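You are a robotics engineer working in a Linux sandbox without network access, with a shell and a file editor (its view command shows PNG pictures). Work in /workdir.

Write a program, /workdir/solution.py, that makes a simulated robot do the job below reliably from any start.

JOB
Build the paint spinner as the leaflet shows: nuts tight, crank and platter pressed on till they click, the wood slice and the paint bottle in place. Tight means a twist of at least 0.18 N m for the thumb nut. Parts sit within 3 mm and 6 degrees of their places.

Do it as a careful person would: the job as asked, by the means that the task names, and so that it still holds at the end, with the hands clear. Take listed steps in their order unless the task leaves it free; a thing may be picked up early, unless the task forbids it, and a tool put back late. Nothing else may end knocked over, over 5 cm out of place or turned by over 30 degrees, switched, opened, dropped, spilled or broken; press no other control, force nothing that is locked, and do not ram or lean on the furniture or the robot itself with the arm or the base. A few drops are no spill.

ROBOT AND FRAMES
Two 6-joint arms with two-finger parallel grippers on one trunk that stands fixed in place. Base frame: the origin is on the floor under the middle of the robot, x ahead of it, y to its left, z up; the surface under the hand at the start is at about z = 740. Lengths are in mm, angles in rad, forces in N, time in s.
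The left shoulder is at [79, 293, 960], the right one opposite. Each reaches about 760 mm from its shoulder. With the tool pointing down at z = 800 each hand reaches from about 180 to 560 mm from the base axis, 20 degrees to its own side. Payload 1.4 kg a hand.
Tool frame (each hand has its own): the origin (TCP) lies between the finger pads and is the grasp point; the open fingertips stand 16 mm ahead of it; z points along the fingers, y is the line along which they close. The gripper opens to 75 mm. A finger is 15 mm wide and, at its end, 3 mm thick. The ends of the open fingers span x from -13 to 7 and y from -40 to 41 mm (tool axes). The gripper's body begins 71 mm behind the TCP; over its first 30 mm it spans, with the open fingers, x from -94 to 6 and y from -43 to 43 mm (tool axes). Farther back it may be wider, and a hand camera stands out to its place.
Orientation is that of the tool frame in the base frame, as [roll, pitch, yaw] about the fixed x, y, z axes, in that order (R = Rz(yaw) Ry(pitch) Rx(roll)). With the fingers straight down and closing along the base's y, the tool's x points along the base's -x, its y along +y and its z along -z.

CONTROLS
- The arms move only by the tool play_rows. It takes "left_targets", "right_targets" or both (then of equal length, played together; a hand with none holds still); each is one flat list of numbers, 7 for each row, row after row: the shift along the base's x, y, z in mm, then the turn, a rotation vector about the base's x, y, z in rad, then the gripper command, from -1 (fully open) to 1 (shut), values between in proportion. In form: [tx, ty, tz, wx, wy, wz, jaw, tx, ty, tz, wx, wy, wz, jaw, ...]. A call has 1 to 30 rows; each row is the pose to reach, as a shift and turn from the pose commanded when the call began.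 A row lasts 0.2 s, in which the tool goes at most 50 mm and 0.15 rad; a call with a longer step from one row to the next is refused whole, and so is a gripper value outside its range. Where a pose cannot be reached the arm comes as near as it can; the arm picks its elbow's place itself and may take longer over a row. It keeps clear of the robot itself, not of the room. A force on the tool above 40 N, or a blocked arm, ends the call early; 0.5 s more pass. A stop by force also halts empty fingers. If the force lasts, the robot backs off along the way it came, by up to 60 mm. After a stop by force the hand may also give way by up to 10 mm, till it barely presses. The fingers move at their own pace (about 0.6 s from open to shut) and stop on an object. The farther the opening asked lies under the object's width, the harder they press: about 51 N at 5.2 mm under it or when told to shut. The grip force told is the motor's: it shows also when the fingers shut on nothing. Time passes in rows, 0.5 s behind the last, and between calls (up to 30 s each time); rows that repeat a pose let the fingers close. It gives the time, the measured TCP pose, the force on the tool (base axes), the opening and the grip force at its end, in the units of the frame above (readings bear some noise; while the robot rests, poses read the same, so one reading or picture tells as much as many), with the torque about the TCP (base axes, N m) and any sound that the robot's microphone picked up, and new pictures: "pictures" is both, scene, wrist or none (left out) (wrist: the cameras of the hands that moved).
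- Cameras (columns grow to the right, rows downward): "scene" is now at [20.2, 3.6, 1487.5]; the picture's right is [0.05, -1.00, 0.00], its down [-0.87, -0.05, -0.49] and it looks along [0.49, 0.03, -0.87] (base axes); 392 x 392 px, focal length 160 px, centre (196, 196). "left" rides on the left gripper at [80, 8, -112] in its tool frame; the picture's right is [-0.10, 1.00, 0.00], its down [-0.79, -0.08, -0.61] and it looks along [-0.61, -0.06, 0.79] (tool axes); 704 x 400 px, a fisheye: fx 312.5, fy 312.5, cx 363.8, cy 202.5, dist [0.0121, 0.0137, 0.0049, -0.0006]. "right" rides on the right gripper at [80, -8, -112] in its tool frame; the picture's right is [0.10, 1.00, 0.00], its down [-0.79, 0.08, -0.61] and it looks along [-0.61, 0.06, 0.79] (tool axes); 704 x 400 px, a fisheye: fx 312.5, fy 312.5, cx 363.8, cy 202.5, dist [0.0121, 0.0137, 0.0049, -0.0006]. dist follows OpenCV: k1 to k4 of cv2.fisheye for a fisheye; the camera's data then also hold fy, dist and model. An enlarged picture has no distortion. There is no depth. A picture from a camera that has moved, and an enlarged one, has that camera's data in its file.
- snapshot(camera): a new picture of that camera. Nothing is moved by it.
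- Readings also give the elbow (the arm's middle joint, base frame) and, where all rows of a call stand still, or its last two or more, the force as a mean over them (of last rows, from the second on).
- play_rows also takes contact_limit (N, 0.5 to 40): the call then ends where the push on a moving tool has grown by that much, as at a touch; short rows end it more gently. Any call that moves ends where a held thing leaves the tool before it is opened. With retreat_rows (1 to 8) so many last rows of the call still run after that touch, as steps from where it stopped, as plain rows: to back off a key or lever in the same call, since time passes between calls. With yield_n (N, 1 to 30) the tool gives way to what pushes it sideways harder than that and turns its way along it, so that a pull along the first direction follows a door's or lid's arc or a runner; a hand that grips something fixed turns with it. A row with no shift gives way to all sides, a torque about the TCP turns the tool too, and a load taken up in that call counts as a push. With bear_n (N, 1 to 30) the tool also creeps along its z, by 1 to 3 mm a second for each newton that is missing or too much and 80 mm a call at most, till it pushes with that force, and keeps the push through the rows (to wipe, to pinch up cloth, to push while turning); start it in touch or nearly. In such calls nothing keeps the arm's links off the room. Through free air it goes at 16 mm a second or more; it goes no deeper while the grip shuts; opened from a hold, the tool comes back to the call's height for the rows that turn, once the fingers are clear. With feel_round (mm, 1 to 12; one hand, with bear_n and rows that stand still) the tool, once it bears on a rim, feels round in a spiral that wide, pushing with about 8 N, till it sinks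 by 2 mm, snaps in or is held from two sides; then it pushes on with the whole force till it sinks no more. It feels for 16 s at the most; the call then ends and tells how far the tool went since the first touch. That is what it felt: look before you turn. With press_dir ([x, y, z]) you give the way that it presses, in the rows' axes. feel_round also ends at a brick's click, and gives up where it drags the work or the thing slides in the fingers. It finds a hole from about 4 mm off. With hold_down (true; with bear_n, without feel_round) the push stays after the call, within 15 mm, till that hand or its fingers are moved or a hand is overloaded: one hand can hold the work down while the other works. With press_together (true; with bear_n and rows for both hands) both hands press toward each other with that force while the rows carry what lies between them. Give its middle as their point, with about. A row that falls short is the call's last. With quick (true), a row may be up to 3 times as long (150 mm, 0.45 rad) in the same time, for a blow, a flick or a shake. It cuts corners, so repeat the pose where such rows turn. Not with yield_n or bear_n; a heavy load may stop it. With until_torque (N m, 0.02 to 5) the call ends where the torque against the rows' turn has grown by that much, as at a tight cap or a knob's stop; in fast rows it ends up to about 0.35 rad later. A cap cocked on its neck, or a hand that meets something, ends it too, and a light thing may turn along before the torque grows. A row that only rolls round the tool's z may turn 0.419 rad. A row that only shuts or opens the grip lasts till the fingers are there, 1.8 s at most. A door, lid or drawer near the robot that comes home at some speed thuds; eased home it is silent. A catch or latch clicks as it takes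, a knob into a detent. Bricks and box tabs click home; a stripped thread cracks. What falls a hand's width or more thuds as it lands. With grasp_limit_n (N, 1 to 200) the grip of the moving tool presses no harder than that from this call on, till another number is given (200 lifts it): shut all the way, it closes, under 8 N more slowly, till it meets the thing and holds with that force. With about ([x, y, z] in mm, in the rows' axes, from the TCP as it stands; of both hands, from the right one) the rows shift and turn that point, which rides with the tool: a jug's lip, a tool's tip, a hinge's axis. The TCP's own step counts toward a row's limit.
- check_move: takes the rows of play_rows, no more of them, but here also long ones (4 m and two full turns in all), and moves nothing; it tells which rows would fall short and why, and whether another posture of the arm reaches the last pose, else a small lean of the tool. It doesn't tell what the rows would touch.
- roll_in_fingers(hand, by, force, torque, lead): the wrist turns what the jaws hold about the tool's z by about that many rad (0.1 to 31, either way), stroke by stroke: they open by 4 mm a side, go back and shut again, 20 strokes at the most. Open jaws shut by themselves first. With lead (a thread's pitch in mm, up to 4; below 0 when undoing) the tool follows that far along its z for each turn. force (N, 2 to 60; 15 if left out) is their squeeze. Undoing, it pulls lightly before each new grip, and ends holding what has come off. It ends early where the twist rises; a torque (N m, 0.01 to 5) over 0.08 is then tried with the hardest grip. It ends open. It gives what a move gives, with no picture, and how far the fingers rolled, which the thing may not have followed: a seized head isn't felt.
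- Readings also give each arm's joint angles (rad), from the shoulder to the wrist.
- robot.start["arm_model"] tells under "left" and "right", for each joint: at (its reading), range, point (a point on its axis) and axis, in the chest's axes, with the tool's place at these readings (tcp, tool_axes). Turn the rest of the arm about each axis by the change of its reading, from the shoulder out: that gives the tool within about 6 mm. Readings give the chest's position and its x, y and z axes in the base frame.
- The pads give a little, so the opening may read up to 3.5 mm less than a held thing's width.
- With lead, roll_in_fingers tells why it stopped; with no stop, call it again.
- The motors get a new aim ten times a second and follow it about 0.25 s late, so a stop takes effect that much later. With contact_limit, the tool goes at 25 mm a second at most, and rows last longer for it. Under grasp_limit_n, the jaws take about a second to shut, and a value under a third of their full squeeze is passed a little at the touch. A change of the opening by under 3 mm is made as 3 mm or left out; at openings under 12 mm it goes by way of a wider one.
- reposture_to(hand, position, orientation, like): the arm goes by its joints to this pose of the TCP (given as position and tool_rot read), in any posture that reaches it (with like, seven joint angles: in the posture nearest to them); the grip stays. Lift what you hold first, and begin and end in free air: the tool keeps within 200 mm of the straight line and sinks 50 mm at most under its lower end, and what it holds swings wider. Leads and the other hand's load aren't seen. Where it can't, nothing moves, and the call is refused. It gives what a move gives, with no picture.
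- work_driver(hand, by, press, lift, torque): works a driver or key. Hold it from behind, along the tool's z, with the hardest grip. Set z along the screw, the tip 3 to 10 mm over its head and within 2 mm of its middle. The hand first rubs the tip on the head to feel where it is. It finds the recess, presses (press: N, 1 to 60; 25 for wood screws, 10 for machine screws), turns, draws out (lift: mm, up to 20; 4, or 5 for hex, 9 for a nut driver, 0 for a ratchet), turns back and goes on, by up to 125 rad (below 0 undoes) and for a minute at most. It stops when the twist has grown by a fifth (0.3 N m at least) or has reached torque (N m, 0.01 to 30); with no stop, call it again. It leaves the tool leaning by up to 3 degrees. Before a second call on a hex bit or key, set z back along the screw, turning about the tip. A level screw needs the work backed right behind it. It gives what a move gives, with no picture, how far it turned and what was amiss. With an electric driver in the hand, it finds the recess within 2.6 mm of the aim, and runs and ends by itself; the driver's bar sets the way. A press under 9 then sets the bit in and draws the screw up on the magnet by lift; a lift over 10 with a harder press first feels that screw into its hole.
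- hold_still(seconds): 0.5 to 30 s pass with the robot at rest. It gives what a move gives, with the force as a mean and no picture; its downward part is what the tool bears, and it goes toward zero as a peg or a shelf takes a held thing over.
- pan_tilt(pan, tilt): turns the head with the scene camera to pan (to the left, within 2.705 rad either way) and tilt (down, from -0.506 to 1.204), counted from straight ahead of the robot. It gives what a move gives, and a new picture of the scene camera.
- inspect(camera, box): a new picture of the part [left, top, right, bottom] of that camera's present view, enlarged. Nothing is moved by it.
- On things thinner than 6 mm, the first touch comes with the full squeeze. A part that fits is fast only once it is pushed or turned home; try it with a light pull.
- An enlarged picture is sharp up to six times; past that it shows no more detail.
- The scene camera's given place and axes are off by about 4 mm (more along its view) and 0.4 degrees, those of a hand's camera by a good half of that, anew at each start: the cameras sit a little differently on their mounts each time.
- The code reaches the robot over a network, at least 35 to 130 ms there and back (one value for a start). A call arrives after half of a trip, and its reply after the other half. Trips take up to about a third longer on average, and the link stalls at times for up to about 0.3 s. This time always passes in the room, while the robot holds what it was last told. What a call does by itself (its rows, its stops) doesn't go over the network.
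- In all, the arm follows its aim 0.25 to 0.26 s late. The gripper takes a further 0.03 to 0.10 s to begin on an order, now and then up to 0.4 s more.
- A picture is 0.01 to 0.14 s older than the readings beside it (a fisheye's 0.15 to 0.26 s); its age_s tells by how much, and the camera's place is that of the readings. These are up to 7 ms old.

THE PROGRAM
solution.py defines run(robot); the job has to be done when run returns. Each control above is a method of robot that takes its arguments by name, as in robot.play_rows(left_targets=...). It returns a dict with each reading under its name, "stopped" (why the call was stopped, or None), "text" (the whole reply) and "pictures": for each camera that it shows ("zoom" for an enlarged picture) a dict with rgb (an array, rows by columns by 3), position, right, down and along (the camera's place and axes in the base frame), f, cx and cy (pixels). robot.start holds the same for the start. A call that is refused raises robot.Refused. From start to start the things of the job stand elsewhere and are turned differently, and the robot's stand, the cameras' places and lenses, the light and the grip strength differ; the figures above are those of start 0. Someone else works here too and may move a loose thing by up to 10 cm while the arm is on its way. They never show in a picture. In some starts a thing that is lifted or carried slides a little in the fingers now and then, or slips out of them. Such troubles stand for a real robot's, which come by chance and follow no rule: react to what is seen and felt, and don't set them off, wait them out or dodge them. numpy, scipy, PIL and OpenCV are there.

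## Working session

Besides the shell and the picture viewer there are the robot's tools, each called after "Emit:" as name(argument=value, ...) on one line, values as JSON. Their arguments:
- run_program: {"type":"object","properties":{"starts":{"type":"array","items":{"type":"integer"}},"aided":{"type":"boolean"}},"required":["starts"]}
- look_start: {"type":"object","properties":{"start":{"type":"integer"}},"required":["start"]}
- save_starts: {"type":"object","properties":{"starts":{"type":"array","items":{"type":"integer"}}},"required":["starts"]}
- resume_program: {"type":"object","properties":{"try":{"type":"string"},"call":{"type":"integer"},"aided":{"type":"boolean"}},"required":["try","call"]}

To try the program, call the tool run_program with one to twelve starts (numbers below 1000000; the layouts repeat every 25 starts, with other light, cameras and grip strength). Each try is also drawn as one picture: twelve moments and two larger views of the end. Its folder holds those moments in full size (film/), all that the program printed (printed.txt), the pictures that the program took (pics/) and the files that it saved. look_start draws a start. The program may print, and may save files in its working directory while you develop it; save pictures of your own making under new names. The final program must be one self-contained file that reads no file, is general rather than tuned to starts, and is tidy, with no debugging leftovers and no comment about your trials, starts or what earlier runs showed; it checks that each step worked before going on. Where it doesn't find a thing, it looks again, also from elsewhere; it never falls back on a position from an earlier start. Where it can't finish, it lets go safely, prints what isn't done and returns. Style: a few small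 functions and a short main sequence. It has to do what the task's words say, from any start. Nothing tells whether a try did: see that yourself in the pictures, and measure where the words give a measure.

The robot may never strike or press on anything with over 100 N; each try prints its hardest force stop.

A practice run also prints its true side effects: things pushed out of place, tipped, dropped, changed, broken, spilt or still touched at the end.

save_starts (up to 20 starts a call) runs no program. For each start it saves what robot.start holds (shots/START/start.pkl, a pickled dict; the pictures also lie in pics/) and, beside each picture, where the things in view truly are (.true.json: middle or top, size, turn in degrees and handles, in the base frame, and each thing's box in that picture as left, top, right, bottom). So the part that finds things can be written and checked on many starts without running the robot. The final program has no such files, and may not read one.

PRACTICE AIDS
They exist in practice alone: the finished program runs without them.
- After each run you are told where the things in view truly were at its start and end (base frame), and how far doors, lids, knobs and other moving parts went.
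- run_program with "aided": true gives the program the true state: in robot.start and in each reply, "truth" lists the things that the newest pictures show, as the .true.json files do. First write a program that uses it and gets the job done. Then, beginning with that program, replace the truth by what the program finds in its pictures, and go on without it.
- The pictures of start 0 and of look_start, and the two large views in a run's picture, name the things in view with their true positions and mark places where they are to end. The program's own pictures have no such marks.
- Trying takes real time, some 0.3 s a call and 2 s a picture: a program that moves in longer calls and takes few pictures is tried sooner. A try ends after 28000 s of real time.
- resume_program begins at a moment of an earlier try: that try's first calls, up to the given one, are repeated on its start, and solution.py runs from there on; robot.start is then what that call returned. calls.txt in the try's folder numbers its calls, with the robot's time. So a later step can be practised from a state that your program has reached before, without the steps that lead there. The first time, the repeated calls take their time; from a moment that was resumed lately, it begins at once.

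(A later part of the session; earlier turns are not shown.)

Emit:
run_program(starts=[200,201,202,203,204,205,206,207,208,209,210,211])

```text
start 200: the program ran to its end; ended at 1740 s after 1040 calls; force stops 0; side effects: none; picture: runs/030_start200/film.png
truly, at the start (base frame, mm): spinner base middle [520.0, 37.0, 770.0], turned 61.0 degrees; thick washer middle [249.0, 22.0, 744.0], turned 109.0 degrees; large gear middle [464.0, 450.0, 759.0], turned -46.0 degrees; thick washer middle [631.0, 250.0, 744.0], turned -103.0 degrees; medium gear middle [490.0, 245.0, 750.0], turned -15.0 degrees; thick washer middle [662.0, 420.0, 744.0], turned 92.0 degrees; small gear middle [319.0, 221.0, 759.0], turned -11.0 degrees; spacer sleeve middle [245.0, 187.0, 751.0], turned 36.0 degrees; spacer sleeve middle [390.0, 352.0, 751.0], turned -115.0 degrees; gear cover middle [327.0, 42.0, 746.0], turned -97.0 degrees; splash guard middle [459.0, -355.0, 757.0], turned -13.0 degrees; bare wood slice middle [469.0, -168.0, 748.0], turned -17.0 degrees; paint dropper bottle middle [379.0, -237.0, 779.0], turned 15.0 degrees; thumb nut middle [310.0, -211.0, 746.0], turned -124.0 degrees; thumb nut middle [278.0, -296.0, 746.0], turned 29.0 degrees; crank middle [555.0, -209.0, 759.0], turned 112.0 degrees
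truly, at the end (base frame, mm): spinner base middle [433.0, 43.0, 770.0], turned 81.0 degrees; large gear middle [419.0, -15.0, 785.0], turned 156.0 degrees; gear cover middle [428.0, 44.0, 786.0], turned 81.0 degrees; splash guard middle [437.0, 93.0, 805.0], turned 66.0 degrees; bare wood slice middle [437.0, 92.0, 818.0], turned 20.0 degrees; paint dropper bottle middle [494.0, 147.0, 785.0], turned 130.0 degrees; thumb nut middle [447.0, 164.0, 794.0], turned -87.0 degrees; thumb nut middle [410.0, -77.0, 794.0], turned 64.0 degrees; crank middle [421.0, -4.0, 814.0], turned 81.0 degrees; platter middle [436.0, 92.0, 805.0], turned 113.0 degrees
Setback: the platter does not sit well
The paint spinner is built.
real time 2528, cpu 362, rss 435

start 201: the program ran to its end; ended at 1950 s after 1200 calls; force stops 0; side effects: none; picture: runs/030_start201/film.png
truly, at the start (base frame, mm): spinner base middle [470.0, 40.0, 770.0], turned -90.0 degrees; thick washer middle [581.0, 229.0, 744.0], turned 62.0 degrees; large gear middle [536.0, 327.0, 759.0], turned -133.0 degrees; thick washer middle [277.0, 42.0, 744.0], turned 75.0 degrees; medium gear middle [422.0, 333.0, 750.0], turned -171.0 degrees; thick washer middle [279.0, 236.0, 744.0], turned -171.0 degrees; small gear middle [267.0, 107.0, 759.0], turned -79.0 degrees; spacer sleeve middle [343.0, 278.0, 751.0], turned 26.0 degrees; spacer sleeve middle [626.0, 78.0, 751.0], turned 5.0 degrees; gear cover middle [363.0, 70.0, 746.0], turned 90.0 degrees; splash guard middle [535.0, -233.0, 757.0], turned -59.0 degrees; bare wood slice middle [326.0, -120.0, 748.0], turned 169.0 degrees; paint dropper bottle middle [412.0, -372.0, 779.0], turned 141.0 degrees; thumb nut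 middle [284.0, -251.0, 746.0], turned -150.0 degrees; thumb nut middle [497.0, -452.0, 746.0], turned 84.0 degrees; crank middle [278.0, -437.0, 759.0], turned 95.0 degrees
truly, at the end (base frame, mm): spinner base middle [391.0, 85.0, 770.0], turned -91.0 degrees; large gear middle [398.0, 145.0, 785.0], turned 132.0 degrees; medium gear middle [396.0, 79.0, 776.0], turned 140.0 degrees; gear cover middle [396.0, 85.0, 786.0], turned -91.0 degrees; splash guard middle [395.0, 37.0, 805.0], turned -46.0 degrees; bare wood slice middle [395.0, 37.0, 818.0], turned -177.0 degrees; paint dropper bottle middle [347.0, -25.0, 785.0], turned -168.0 degrees; thumb nut middle [399.0, 207.0, 794.0], turned -168.0 degrees; thumb nut middle [394.0, -37.0, 794.0], turned 75.0 degrees; crank middle [397.0, 134.0, 814.0], turned -91.0 degrees; platter middle [396.0, 36.0, 805.0], turned -3.0 degrees
Setback: stopped in row 12 (left hand): the held thing left the tool; the commanded pose is now the measured one
Setback: the thumb nut is not where it was
Setback: the thumb nut is not where it was
The paint spinner is built.
real time 2912, cpu 474, rss 441

start 202: the program ran to its end; ended at 2159 s after 1383 calls; force stops 0; side effects: none; picture: runs/030_start202/film.png
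truly, at the start (base frame, mm): spinner base middle [496.0, 71.0, 770.0], turned -95.0 degrees; thick washer middle [297.0, 183.0, 744.0], turned 76.0 degrees; large gear middle [514.0, 357.0, 759.0], turned -27.0 degrees; thick washer middle [336.0, 525.0, 744.0], turned -70.0 degrees; medium gear middle [395.0, 319.0, 750.0], turned 24.0 degrees; thick washer middle [342.0, 409.0, 744.0], turned -120.0 degrees; small gear middle [543.0, 501.0, 759.0], turned 90.0 degrees; spacer sleeve middle [604.0, 171.0, 751.0], turned 49.0 degrees; spacer sleeve middle [632.0, 374.0, 751.0], turned -107.0 degrees; gear cover middle [365.0, 111.0, 746.0], turned -96.0 degrees; splash guard middle [603.0, -203.0, 757.0], turned 99.0 degrees; bare wood slice middle [373.0, -246.0, 748.0], turned 162.0 degrees; paint dropper bottle middle [483.0, -193.0, 779.0], turned -174.0 degrees; thumb nut middle [334.0, -69.0, 746.0], turned -32.0 degrees; thumb nut middle [472.0, -145.0, 746.0], turned -64.0 degrees; crank middle [614.0, -357.0, 759.0], turned 84.0 degrees
truly, at the end (base frame, mm): spinner base middle [390.0, 136.0, 770.0], turned -95.0 degrees; large gear middle [400.0, 196.0, 785.0], turned -43.0 degrees; medium gear middle [394.0, 130.0, 776.0], turned -58.0 degrees; gear cover middle [394.0, 137.0, 786.0], turned -95.0 degrees; splash guard middle [391.0, 89.0, 805.0], turned 138.0 degrees; bare wood slice middle [392.0, 87.0, 818.0], turned -139.0 degrees; paint dropper bottle middle [338.0, 29.0, 785.0], turned -153.0 degrees; thumb nut middle [406.0, 257.0, 794.0], turned 10.0 degrees; thumb nut middle [384.0, 14.0, 794.0], turned -53.0 degrees; crank middle [400.0, 185.0, 814.0], turned -95.0 degrees; platter middle [391.0, 88.0, 805.0], turned 3.0 degrees
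Setback: the fingers do not get round the crank
Setback: the fingers do not get round the crank
Setback: the fingers do not get round the crank
Setback: the fingers do not get round the crank
Setback: the fingers do not get round the splash guard
Setback: the fingers do not get round the splash guard
Setback: the fingers do not get round the splash guard
Setback: the fingers do not get round the splash guard
The paint spinner is built.
real time 3188, cpu 532, rss 425

start 203: the program ran to its end; ended at 1778 s after 1113 calls; force stops 0; side effects: none; picture: runs/030_start203/film.png
truly, at the start (base frame, mm): spinner base middle [628.0, -23.0, 770.0], turned -97.0 degrees; thick washer middle [501.0, 168.0, 744.0], turned 1.0 degrees; large gear middle [675.0, 269.0, 759.0], turned 83.0 degrees; thick washer middle [562.0, 393.0, 744.0], turned -118.0 degrees; medium gear middle [565.0, 172.0, 750.0], turned -82.0 degrees; thick washer middle [715.0, 352.0, 744.0], turned -38.0 degrees; small gear middle [535.0, 295.0, 759.0], turned 107.0 degrees; spacer sleeve middle [409.0, 246.0, 751.0], turned -54.0 degrees; spacer sleeve middle [669.0, 192.0, 751.0], turned 147.0 degrees; gear cover middle [441.0, -17.0, 746.0], turned 111.0 degrees; splash guard middle [657.0, -272.0, 757.0], turned 143.0 degrees; bare wood slice middle [542.0, -501.0, 748.0], turned -3.0 degrees; paint dropper bottle middle [443.0, -307.0, 779.0], turned 138.0 degrees; thumb nut middle [588.0, -403.0, 746.0], turned -134.0 degrees; thumb nut middle [603.0, -516.0, 746.0], turned 173.0 degrees; crank middle [448.0, -405.0, 759.0], turned -62.0 degrees
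truly, at the end (base frame, mm): spinner base middle [413.0, -29.0, 770.0], turned -91.0 degrees; large gear middle [420.0, 31.0, 785.0], turned 46.0 degrees; medium gear middle [419.0, -36.0, 776.0], turned -118.0 degrees; small gear middle [418.0, -78.0, 785.0], turned 54.0 degrees; spacer sleeve middle [415.0, -151.0, 769.0], turned 92.0 degrees; gear cover middle [419.0, -30.0, 786.0], turned -91.0 degrees; splash guard middle [418.0, -78.0, 805.0], turned 142.0 degrees; bare wood slice middle [418.0, -78.0, 818.0], turned -52.0 degrees; paint dropper bottle middle [369.0, -140.0, 785.0], turned 175.0 degrees; thumb nut middle [421.0, 93.0, 794.0], turned -106.0 degrees; thumb nut middle [416.0, -151.0, 794.0], turned -136.0 degrees; crank middle [420.0, 19.0, 814.0], turned -91.0 degrees
Setback: the cover is not where it was
Setback: stopped in row 14 (left hand): the held thing left the tool; the commanded pose is now the measured one
The paint spinner is built.
real time 2794, cpu 392, rss 437

start 204: the program ran to its end; ended at 1932 s after 1187 calls; force stops 0; side effects: none; picture: runs/030_start204/film.png
truly, at the start (base frame, mm): spinner base middle [505.0, -15.0, 770.0], turned -94.0 degrees; thick washer middle [438.0, 371.0, 744.0], turned 143.0 degrees; large gear middle [605.0, 290.0, 759.0], turned 82.0 degrees; thick washer middle [547.0, 440.0, 744.0], turned 110.0 degrees; medium gear middle [669.0, -8.0, 750.0], turned 152.0 degrees; thick washer middle [305.0, 80.0, 744.0], turned 132.0 degrees; small gear middle [319.0, 339.0, 759.0], turned -68.0 degrees; spacer sleeve middle [460.0, 287.0, 751.0], turned 118.0 degrees; spacer sleeve middle [516.0, 340.0, 751.0], turned -46.0 degrees; gear cover middle [377.0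, 13.0, 746.0], turned -89.0 degrees; splash guard middle [633.0, -368.0, 757.0], turned -86.0 degrees; bare wood slice middle [648.0, -153.0, 748.0], turned 130.0 degrees; paint dropper bottle middle [456.0, -296.0, 779.0], turned -104.0 degrees; thumb nut middle [483.0, -437.0, 746.0], turned 101.0 degrees; thumb nut middle [417.0, -421.0, 746.0], turned -124.0 degrees; crank middle [344.0, -215.0, 759.0], turned 67.0 degrees
truly, at the end (base frame, mm): spinner base middle [413.0, -20.0, 770.0], turned -96.0 degrees; large gear middle [424.0, 39.0, 785.0], turned 57.0 degrees; medium gear middle [417.0, -27.0, 776.0], turned 178.0 degrees; small gear middle [414.0, -69.0, 785.0], turned -116.0 degrees; spacer sleeve middle [406.0, -142.0, 769.0], turned -94.0 degrees; gear cover middle [418.0, -20.0, 786.0], turned -96.0 degrees; splash guard middle [414.0, -69.0, 805.0], turned -134.0 degrees; bare wood slice middle [415.0, -68.0, 818.0], turned 157.0 degrees; paint dropper bottle middle [360.0, -126.0, 785.0], turned -71.0 degrees; thumb nut middle [407.0, -142.0, 794.0], turned 101.0 degrees; thumb nut middle [430.0, 101.0, 794.0], turned -80.0 degrees; crank middle [424.0, 28.0, 814.0], turned -93.0 degrees; platter middle [414.0, -69.0, 805.0], turned -70.0 degrees
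Setback: the platter does not go onto its seat
The paint spinner is built.
real time 3012, cpu 429, rss 438

start 205: the program ran to its end; ended at 26 s after 22 calls; force stops 0; side effects: none; picture: runs/030_start205/film.png
truly, at the start (base frame, mm): spinner base middle [507.0, 73.0, 770.0], turned -93.0 degrees; thick washer middle [501.0, 282.0, 744.0], turned -131.0 degrees; large gear middle [380.0, 405.0, 759.0], turned -92.0 degrees; thick washer middle [455.0, 446.0, 744.0], turned 167.0 degrees; medium gear middle [313.0, 281.0, 750.0], turned -119.0 degrees; thick washer middle [299.0, 416.0, 744.0], turned 94.0 degrees; small gear middle [398.0, 295.0, 759.0], turned 37.0 degrees; spacer sleeve middle [606.0, 339.0, 751.0], turned 179.0 degrees; spacer sleeve middle [211.0, 307.0, 751.0], turned -121.0 degrees; gear cover middle [383.0, 84.0, 746.0], turned -92.0 degrees; splash guard middle [468.0, -167.0, 757.0], turned -88.0 degrees; bare wood slice middle [332.0, -147.0, 748.0], turned -127.0 degrees; paint dropper bottle middle [508.0, -346.0, 779.0], turned -83.0 degrees; thumb nut middle [226.0, -117.0, 746.0], turned 172.0 degrees; thumb nut middle [250.0, -229.0, 746.0], turned -98.0 degrees; crank middle [233.0, -172.0, 759.0], turned -4.0 degrees
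truly, at the end (base frame, mm): spinner base middle [507.0, 73.0, 770.0], turned -93.0 degrees; thick washer middle [501.0, 282.0, 744.0], turned -131.0 degrees; large gear middle [380.0, 405.0, 759.0], turned -92.0 degrees; thick washer middle [455.0, 446.0, 744.0], turned 167.0 degrees; medium gear middle [313.0, 281.0, 750.0], turned -119.0 degrees; thick washer middle [299.0, 416.0, 744.0], turned 94.0 degrees; small gear middle [398.0, 295.0, 759.0], turned 37.0 degrees; spacer sleeve middle [606.0, 339.0, 751.0], turned 179.0 degrees; spacer sleeve middle [211.0, 307.0, 751.0], turned -121.0 degrees; gear cover middle [383.0, 84.0, 746.0], turned -92.0 degrees; splash guard middle [468.0, -167.0, 757.0], turned -88.0 degrees; bare wood slice middle [332.0, -147.0, 748.0], turned -127.0 degrees; paint dropper bottle middle [508.0, -346.0, 779.0], turned -83.0 degrees; thumb nut middle [226.0, -117.0, 746.0], turned 172.0 degrees; thumb nut middle [250.0, -229.0, 746.0], turned -98.0 degrees; crank middle [233.0, -172.0, 759.0], turned -4.0 degrees
Setback: the left arm fell short
Setback: the left arm fell short
Setback: the left arm fell short
Setback: the right arm fell short
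Setback: the right arm fell short
Setback: the right arm fell short
Setback: the right arm fell short
Not finished: the right arm fell short. Not fitted: washer, washer, washer, large gear, medium gear, small gear, sleeve, sleeve, cover, thumb nut, thumb nut, crank, splash guard, platter, wood slice, paint bottle.
real time 15, cpu 3, rss 130

start 206: the program ran to its end; ended at 1920 s after 1144 calls; force stops 0; side effects: none; picture: runs/030_start206/film.png
truly, at the start (base frame, mm): spinner base middle [519.0, 123.0, 770.0], turned -100.0 degrees; thick washer middle [337.0, 445.0, 744.0], turned -79.0 degrees; large gear middle [702.0, 288.0, 759.0], turned -173.0 degrees; thick washer middle [286.0, 34.0, 744.0], turned 4.0 degrees; medium gear middle [415.0, 442.0, 750.0], turned 118.0 degrees; thick washer middle [338.0, 190.0, 744.0], turned 136.0 degrees; small gear middle [575.0, 367.0, 759.0], turned -25.0 degrees; spacer sleeve middle [270.0, 285.0, 751.0], turned 123.0 degrees; spacer sleeve middle [356.0, 302.0, 751.0], turned -59.0 degrees; gear cover middle [360.0, -26.0, 746.0], turned 94.0 degrees; splash guard middle [524.0, -155.0, 757.0], turned -90.0 degrees; bare wood slice middle [627.0, -353.0, 748.0], turned 60.0 degrees; paint dropper bottle middle [457.0, -403.0, 779.0], turned 66.0 degrees; thumb nut middle [478.0, -246.0, 746.0], turned 89.0 degrees; thumb nut middle [427.0, -212.0, 746.0], turned 166.0 degrees; crank middle [360.0, -334.0, 759.0], turned -54.0 degrees
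truly, at the end (base frame, mm): spinner base middle [410.0, 90.0, 770.0], turned -103.0 degrees; large gear middle [428.0, 147.0, 785.0], turned 153.0 degrees; medium gear middle [414.0, 82.0, 776.0], turned 28.0 degrees; gear cover middle [415.0, 89.0, 786.0], turned -103.0 degrees; splash guard middle [405.0, 42.0, 805.0], turned -102.0 degrees; bare wood slice middle [405.0, 42.0, 818.0], turned 105.0 degrees; paint dropper bottle middle [343.0, -11.0, 785.0], turned 110.0 degrees; thumb nut middle [388.0, -30.0, 794.0], turned 62.0 degrees; thumb nut middle [442.0, 208.0, 794.0], turned -115.0 degrees; crank middle [425.0, 137.0, 814.0], turned -106.0 degrees; platter middle [405.0, 41.0, 805.0], turned -163.0 degrees
Setback: the washer is not where it was
The paint spinner is built.
real time 2891, cpu 411, rss 416

start 207: the program ran to its end; ended at 1606 s after 985 calls; force stops 0; side effects: none; picture: runs/030_start207/film.png
truly, at the start (base frame, mm): spinner base middle [474.0, 8.0, 770.0], turned -76.0 degrees; thick washer middle [254.0, 52.0, 744.0], turned 110.0 degrees; large gear middle [491.0, 232.0, 759.0], turned -90.0 degrees; thick washer middle [473.0, 347.0, 744.0], turned -177.0 degrees; medium gear middle [592.0, 284.0, 750.0], turned 84.0 degrees; thick washer middle [555.0, 402.0, 744.0], turned 91.0 degrees; small gear middle [287.0, 361.0, 759.0], turned -81.0 degrees; spacer sleeve middle [647.0, 77.0, 751.0], turned 173.0 degrees; spacer sleeve middle [491.0, 476.0, 751.0], turned -113.0 degrees; gear cover middle [321.0, -28.0, 746.0], turned -89.0 degrees; splash guard middle [561.0, -228.0, 757.0], turned -93.0 degrees; bare wood slice middle [628.0, -80.0, 748.0], turned 85.0 degrees; paint dropper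 bottle middle [411.0, -315.0, 779.0], turned 161.0 degrees; thumb nut middle [403.0, -252.0, 746.0], turned -170.0 degrees; thumb nut middle [325.0, -270.0, 746.0], turned -9.0 degrees; crank middle [423.0, -458.0, 759.0], turned -2.0 degrees
truly, at the end (base frame, mm): spinner base middle [427.0, -6.0, 770.0], turned -88.0 degrees; large gear middle [429.0, 54.0, 785.0], turned 161.0 degrees; medium gear middle [431.0, -12.0, 776.0], turned 47.0 degrees; small gear middle [433.0, -54.0, 785.0], turned 154.0 degrees; gear cover middle [431.0, -6.0, 786.0], turned -88.0 degrees; splash guard middle [434.0, -54.0, 805.0], turned -66.0 degrees; bare wood slice middle [434.0, -53.0, 818.0], turned 85.0 degrees; paint dropper bottle middle [389.0, -119.0, 785.0], turned -145.0 degrees; thumb nut middle [436.0, -128.0, 794.0], turned 163.0 degrees; thumb nut middle [427.0, 116.0, 794.0], turned -18.0 degrees; crank middle [430.0, 43.0, 814.0], turned -88.0 degrees; platter middle [433.0, -54.0, 805.0], turned -13.0 degrees
The paint spinner is built.
real time 2516, cpu 370, rss 445

start 208: the program ran to its end; ended at 2079 s after 1314 calls; force stops 0; side effects: none; picture: runs/030_start208/film.png
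truly, at the start (base frame, mm): spinner base middle [548.0, 104.0, 770.0], turned -96.0 degrees; thick washer middle [438.0, 303.0, 744.0], turned -58.0 degrees; large gear middle [464.0, 483.0, 759.0], turned 179.0 degrees; thick washer middle [360.0, 125.0, 744.0], turned 177.0 degrees; medium gear middle [601.0, 315.0, 750.0], turned -123.0 degrees; thick washer middle [740.0, 469.0, 744.0], turned 122.0 degrees; small gear middle [728.0, 125.0, 759.0], turned 55.0 degrees; spacer sleeve middle [675.0, 254.0, 751.0], turned -133.0 degrees; spacer sleeve middle [481.0, 294.0, 751.0], turned -103.0 degrees; gear cover middle [425.0, 90.0, 746.0], turned -90.0 degrees; splash guard middle [615.0, -197.0, 757.0], turned -81.0 degrees; bare wood slice middle [404.0, -209.0, 748.0], turned 145.0 degrees; paint dropper bottle middle [514.0, -409.0, 779.0], turned -98.0 degrees; thumb nut middle [482.0, -202.0, 746.0], turned 120.0 degrees; thumb nut middle [480.0, -331.0, 746.0], turned 138.0 degrees; crank middle [437.0, -105.0, 759.0], turned 170.0 degrees
truly, at the end (base frame, mm): spinner base middle [441.0, 72.0, 770.0], turned -108.0 degrees; large gear middle [464.0, 127.0, 785.0], turned 161.0 degrees; medium gear middle [444.0, 64.0, 776.0], turned -130.0 degrees; gear cover middle [445.0, 70.0, 786.0], turned -108.0 degrees; splash guard middle [430.0, 24.0, 805.0], turned -88.0 degrees; bare wood slice middle [430.0, 25.0, 818.0], turned -81.0 degrees; paint dropper bottle middle [365.0, -20.0, 785.0], turned -78.0 degrees; thumb nut middle [407.0, -45.0, 794.0], turned 145.0 degrees; thumb nut middle [484.0, 186.0, 794.0], turned -124.0 degrees; crank middle [461.0, 116.0, 814.0], turned -108.0 degrees; platter middle [430.0, 24.0, 805.0], turned 148.0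 degrees
Setback: the cover is not where it was
Setback: the base is not where it was
The paint spinner is built.
real time 3135, cpu 488, rss 437

start 209: the program ran to its end; ended at 1883 s after 1152 calls; force stops 0; side effects: none; picture: runs/030_start209/film.png
truly, at the start (base frame, mm): spinner base middle [485.0, -93.0, 770.0], turned -97.0 degrees; thick washer middle [325.0, -208.0, 744.0], turned -136.0 degrees; large gear middle [519.0, 408.0, 759.0], turned -148.0 degrees; thick washer middle [403.0, 292.0, 744.0], turned 111.0 degrees; medium gear middle [311.0, 267.0, 750.0], turned -97.0 degrees; thick washer middle [549.0, 140.0, 744.0], turned 50.0 degrees; small gear middle [589.0, 208.0, 759.0], turned -152.0 degrees; spacer sleeve middle [660.0, 57.0, 751.0], turned -26.0 degrees; spacer sleeve middle [377.0, 158.0, 751.0], turned 167.0 degrees; gear cover middle [318.0, -10.0, 746.0], turned -97.0 degrees; splash guard middle [518.0, -391.0, 757.0], turned -116.0 degrees; bare wood slice middle [289.0, -525.0, 748.0], turned -116.0 degrees; paint dropper bottle middle [638.0, -351.0, 779.0], turned 88.0 degrees; thumb nut middle [480.0, -285.0, 746.0], turned 82.0 degrees; thumb nut middle [350.0, -290.0, 746.0], turned 58.0 degrees; crank middle [324.0, -360.0, 759.0], turned 85.0 degrees
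truly, at the end (base frame, mm): spinner base middle [424.0, -39.0, 770.0], turned -100.0 degrees; large gear middle [439.0, 19.0, 785.0], turned 167.0 degrees; medium gear middle [428.0, -46.0, 776.0], turned 108.0 degrees; small gear middle [421.0, -87.0, 785.0], turned 152.0 degrees; spacer sleeve middle [408.0, -159.0, 769.0], turned -75.0 degrees; gear cover middle [429.0, -40.0, 786.0], turned -100.0 degrees; splash guard middle [421.0, -87.0, 805.0], turned -79.0 degrees; bare wood slice middle [421.0, -88.0, 818.0], turned -6.0 degrees; paint dropper bottle middle [364.0, -142.0, 785.0], turned 114.0 degrees; thumb nut middle [450.0, 81.0, 794.0], turned 92.0 degrees; thumb nut middle [409.0, -160.0, 794.0], turned -170.0 degrees; crank middle [438.0, 9.0, 814.0], turned -99.0 degrees; platter middle [421.0, -87.0, 805.0], turned 93.0 degrees
Setback: stopped in row 6 (right hand): the held thing left the tool; the commanded pose is now the measured one
Setback: the cover is not where it was
Setback: stopped in row 5 (right hand): the held thing left the tool; the commanded pose is now the measured one
The paint spinner is built.
real time 2777, cpu 411, rss 407

start 210: the program ran to its end; ended at 1966 s after 1161 calls; force stops 0; side effects: none; picture: runs/030_start210/film.png
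truly, at the start (base frame, mm): spinner base middle [470.0, -10.0, 770.0], turned -90.0 degrees; thick washer middle [344.0, -69.0, 744.0], turned 178.0 degrees; large gear middle [442.0, 384.0, 759.0], turned 168.0 degrees; thick washer middle [592.0, -7.0, 744.0], turned 163.0 degrees; medium gear middle [354.0, 224.0, 750.0], turned -168.0 degrees; thick washer middle [573.0, 421.0, 744.0], turned -165.0 degrees; small gear middle [257.0, 177.0, 759.0], turned 117.0 degrees; spacer sleeve middle [605.0, 174.0, 751.0], turned 93.0 degrees; spacer sleeve middle [341.0, 105.0, 751.0], turned 68.0 degrees; gear cover middle [284.0, -31.0, 746.0], turned -89.0 degrees; splash guard middle [677.0, -363.0, 757.0], turned 84.0 degrees; bare wood slice middle [350.0, -152.0, 748.0], turned 173.0 degrees; paint dropper bottle middle [567.0, -193.0, 779.0], turned 119.0 degrees; thumb nut middle [583.0, -333.0, 746.0], turned -132.0 degrees; thumb nut middle [419.0, -213.0, 746.0], turned -10.0 degrees; crank middle [479.0, -261.0, 759.0], turned -109.0 degrees
truly, at the end (base frame, mm): spinner base middle [405.0, -23.0, 770.0], turned -106.0 degrees; large gear middle [426.0, 34.0, 785.0], turned 29.0 degrees; medium gear middle [408.0, -30.0, 776.0], turned 153.0 degrees; small gear middle [396.0, -71.0, 785.0], turned 70.0 degrees; spacer sleeve middle [375.0, -141.0, 769.0], turned 24.0 degrees; gear cover middle [409.0, -24.0, 786.0], turned -107.0 degrees; splash guard middle [396.0, -70.0, 805.0], turned 141.0 degrees; bare wood slice middle [396.0, -70.0, 818.0], turned 151.0 degrees; paint dropper bottle middle [333.0, -118.0, 785.0], turned 116.0 degrees; thumb nut middle [443.0, 93.0, 794.0], turned -123.0 degrees; thumb nut middle [376.0, -141.0, 794.0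], turned -31.0 degrees; crank middle [423.0, 23.0, 814.0], turned -107.0 degrees; platter middle [396.0, -71.0, 805.0], turned -44.0 degrees
Setback: the sleeve is not where it was
Setback: the wood slice does not sit well
The paint spinner is built.
real time 3158, cpu 481, rss 447

start 211: the program ran to its end; ended at 1813 s after 1063 calls; force stops 0; side effects: none; picture: runs/030_start211/film.png
truly, at the start (base frame, mm): spinner base middle [466.0, 29.0, 770.0], turned -83.0 degrees; thick washer middle [593.0, 219.0, 744.0], turned 79.0 degrees; large gear middle [497.0, 384.0, 759.0], turned 117.0 degrees; thick washer middle [274.0, 162.0, 744.0], turned -2.0 degrees; medium gear middle [358.0, 494.0, 750.0], turned -164.0 degrees; thick washer middle [578.0, 275.0, 744.0], turned 101.0 degrees; small gear middle [728.0, 372.0, 759.0], turned -63.0 degrees; spacer sleeve middle [625.0, 84.0, 751.0], turned 36.0 degrees; spacer sleeve middle [583.0, 101.0, 751.0], turned 133.0 degrees; gear cover middle [320.0, -59.0, 746.0], turned -89.0 degrees; splash guard middle [380.0, -469.0, 757.0], turned -92.0 degrees; bare wood slice middle [418.0, -187.0, 748.0], turned -18.0 degrees; paint dropper bottle middle [592.0, 11.0, 779.0], turned 23.0 degrees; thumb nut middle [575.0, -394.0, 746.0], turned 17.0 degrees; thumb nut middle [538.0, -177.0, 746.0], turned -178.0 degrees; crank middle [605.0, -200.0, 759.0], turned -104.0 degrees
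truly, at the end (base frame, mm): spinner base middle [394.0, 34.0, 770.0], turned -84.0 degrees; large gear middle [393.0, 94.0, 785.0], turned 64.0 degrees; medium gear middle [400.0, 29.0, 776.0], turned 102.0 degrees; small gear middle [404.0, -13.0, 785.0], turned -133.0 degrees; gear cover middle [399.0, 36.0, 786.0], turned -84.0 degrees; splash guard middle [405.0, -13.0, 805.0], turned -4.0 degrees; bare wood slice middle [405.0, -13.0, 818.0], turned 106.0 degrees; paint dropper bottle middle [363.0, -81.0, 785.0], turned 14.0 degrees; thumb nut middle [386.0, 156.0, 794.0], turned 79.0 degrees; thumb nut middle [411.0, -87.0, 794.0], turned 86.0 degrees; crank middle [393.0, 83.0, 814.0], turned -87.0 degrees; platter middle [404.0, -13.0, 805.0], turned -55.0 degrees
The paint spinner is built.
real time 2849, cpu 419, rss 445
```

```bash
cd /workdir; for d in runs/030_*; do echo "== $d $(tail -2 $d/printed.txt | tr '\n' ' ' | cut -c1-170)"; grep -E "SETBACK|SIDE|Error" $d/notes.txt | cut -c1-130 | head -9; done
```

```text
== runs/030_start200 The paint spinner is built. real time 2528, cpu 362, rss 435 
 877 SETBACK the platter does not sit well
== runs/030_start201 The paint spinner is built. real time 2912, cpu 474, rss 441 
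 413 SETBACK stopped in row 12 (left hand): the held thing left the tool; the commanded pose is now the measured one
 432  SIDE thumb nut [ 499.6 -453.9] 0 [140.   31.2  86.1] 1.52
 437  SIDE thumb nut [328.8 -93.1] 2 [ 71.1   3.7 146.5] 1.35
 446 SETBACK the thumb nut is not where it was
 465  SIDE thumb nut [ 499.6 -453.9] 0 [141.8  37.5  87.8] 1.53
 470  SIDE thumb nut [328.8 -93.2] 2 [ 72.1   5.5 145.1] 1.34
 479 SETBACK the thumb nut is not where it was
 498  SIDE thumb nut [ 499.6 -453.9] 0 [139.2  34.8  88.9] 1.52
 503  SIDE thumb nut [328.9 -93.2] 2 [ 74.1   7.8 144.5] 1.34
== runs/030_start202 The paint spinner is built. real time 3188, cpu 532, rss 425 
 763 SETBACK the fingers do not get round the crank
 792 SETBACK the fingers do not get round the crank
 821 SETBACK the fingers do not get round the crank
 848 SETBACK the fingers do not get round the crank
 966 SETBACK the fingers do not get round the splash guard
 997 SETBACK the fingers do not get round the splash guard
1028 SETBACK the fingers do not get round the splash guard
1059 SETBACK the fingers do not get round the splash guard
== runs/030_start203 The paint spinner is built. real time 2794, cpu 392, rss 437 
  18 SETBACK the cover is not where it was
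 188 SETBACK stopped in row 14 (left hand): the held thing left the tool; the commanded pose is now the measured one
 207  SIDE washer [ 380.5 -230.9] 0 [128.6  10.8] 1.50
== runs/030_start204 The paint spinner is built. real time 3012, cpu 429, rss 438 
1035 SETBACK the platter does not go onto its seat
== runs/030_start205 Not finished: the right arm fell short. Not fitted: washer, washer, washer, large gear, medium gear, small gear, sleeve, sleeve, cover, thumb nut, thumb nut, crank, splas
   1 SETBACK the left arm fell short
   5 SETBACK the left arm fell short
   9 SETBACK the left arm fell short
  11 SETBACK the right arm fell short
  13 SETBACK the right arm fell short
  15 SETBACK the right arm fell short
  17 SETBACK the right arm fell short
== runs/030_start206 The paint spinner is built. real time 2891, cpu 411, rss 416 
 162 SETBACK the washer is not where it was
== runs/030_start207 The paint spinner is built. real time 2516, cpu 370, rss 445 
== runs/030_start208 The paint spinner is built. real time 3135, cpu 488, rss 437 
  18 SETBACK the cover is not where it was
 598 SETBACK the base is not where it was
== runs/030_start209 The paint spinner is built. real time 2777, cpu 411, rss 407 
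 386 SETBACK stopped in row 6 (right hand): the held thing left the tool; the commanded pose is now the measured one
 410 SETBACK the cover is not where it was
 667 SETBACK stopped in row 5 (right hand): the held thing left the tool; the commanded pose is now the measured one
 685  SIDE thumb nut [ 376.8 -320.4] 2 [ 88.7  23.8 145.7] 1.30
 726  SIDE thumb nut [ 406.8 -279.9] 1 [20.9 93.7 15. ] 1.09
 765  SIDE thumb nut [ 402.2 -279.1] 0 [130.7  21.   69.7] 1.46
== runs/030_start210 The paint spinner is built. real time 3158, cpu 481, rss 447 
 371 SETBACK the sleeve is not where it was
1033 SETBACK the wood slice does not sit well
== runs/030_start211 The paint spinner is built. real time 2849, cpu 419, rss 445 
```

```bash
cd /workdir; cat runs/030_start205/notes.txt | head -80; cat runs/030_start205/printed.txt | head -40; cat runs/030_start205/calls.txt | head -40
```

```text
   1   TEXT left hand out of reach, approached as far as the arm can: row 6 (row 6: joint 4 at its end (1 is at the shoulder); short by 42.0 mm and 0.052 rad)
   1 SETBACK the left arm fell short
   1 RETRY 2
   5   TEXT left hand out of reach, approached as far as the arm can: row 1 (row 1: joint 4 at its end (1 is at the shoulder); short by 41.0 mm and 0.052 rad)
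   5 SETBACK the left arm fell short
   5 RETRY 3
   9   TEXT left hand out of reach, approached as far as the arm can: row 1 (row 1: joint 4 at its end (1 is at the shoulder); short by 40.0 mm and 0.052 rad)
   9 SETBACK the left arm fell short
   9 RETRY 4
  11   TEXT right hand out of reach, approached as far as the arm can: row 1 (row 1: joint 4 at its end (1 is at the shoulder); short by 40.0 mm and 0.07 rad)
  11 SETBACK the right arm fell short
  11 RETRY 5
  13   TEXT right hand out of reach, approached as far as the arm can: row 1 (row 1: joint 4 at its end (1 is at the shoulder); short by 40.0 mm and 0.07 rad)
  13 SETBACK the right arm fell short
  13 RETRY 6
  15   TEXT right hand out of reach, approached as far as the arm can: row 1 (row 1: joint 4 at its end (1 is at the shoulder); short by 40.0 mm and 0.07 rad)
  15 SETBACK the right arm fell short
  15 RETRY 7
  17   TEXT right hand out of reach, approached as far as the arm can: row 1 (row 1: joint 4 at its end (1 is at the shoulder); short by 40.0 mm and 0.07 rad)
  17 SETBACK the right arm fell short
  19   TEXT right hand out of reach, approached as far as the arm can: row 1 (row 1: joint 4 at its end (1 is at the shoulder); short by 39.0 mm and 0.07 rad)
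  20   TEXT left hand out of reach, approached as far as the arm can: row 1 (row 1: joint 4 at its end (1 is at the shoulder); short by 41.0 mm and 0.052 rad)
  21   TEXT right hand out of reach, approached as far as the arm can: row 1 (row 1: joint 4 at its end (1 is at the shoulder); short by 41.0 mm and 0.052 rad)
  22   TEXT left hand out of reach, approached as far as the arm can: row 1 (row 1: joint 4 at its end (1 is at the shoulder); short by 39.0 mm and 0.052 rad)
  22 FINAL SURVEY the left arm fell short
Setback: the left arm fell short
Setback: the left arm fell short
Setback: the left arm fell short
Setback: the right arm fell short
Setback: the right arm fell short
Setback: the right arm fell short
Setback: the right arm fell short
Not finished: the right arm fell short. Not fitted: washer, washer, washer, large gear, medium gear, small gear, sleeve, sleeve, cover, thumb nut, thumb nut, crank, splash guard, platter, wood slice, paint bottle.
real time 15, cpu 3, rss 130
1 1.9 s play_rows
2 3.1 s play_rows
3 5.1 s play_rows
4 6.2 s play_rows
5 7.2 s play_rows
6 8.3 s play_rows
7 10.6 s play_rows
8 11.9 s play_rows
9 12.8 s play_rows
10 14.0 s play_rows
11 15.0 s play_rows
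12 16.1 s play_rows
13 17.1 s play_rows
14 18.2 s play_rows
15 19.2 s play_rows
16 20.3 s play_rows
17 21.4 s play_rows
18 22.6 s play_rows
19 23.6 s play_rows
20 24.5 s play_rows
21 25.3 s play_rows
22 26.2 s play_rows
```

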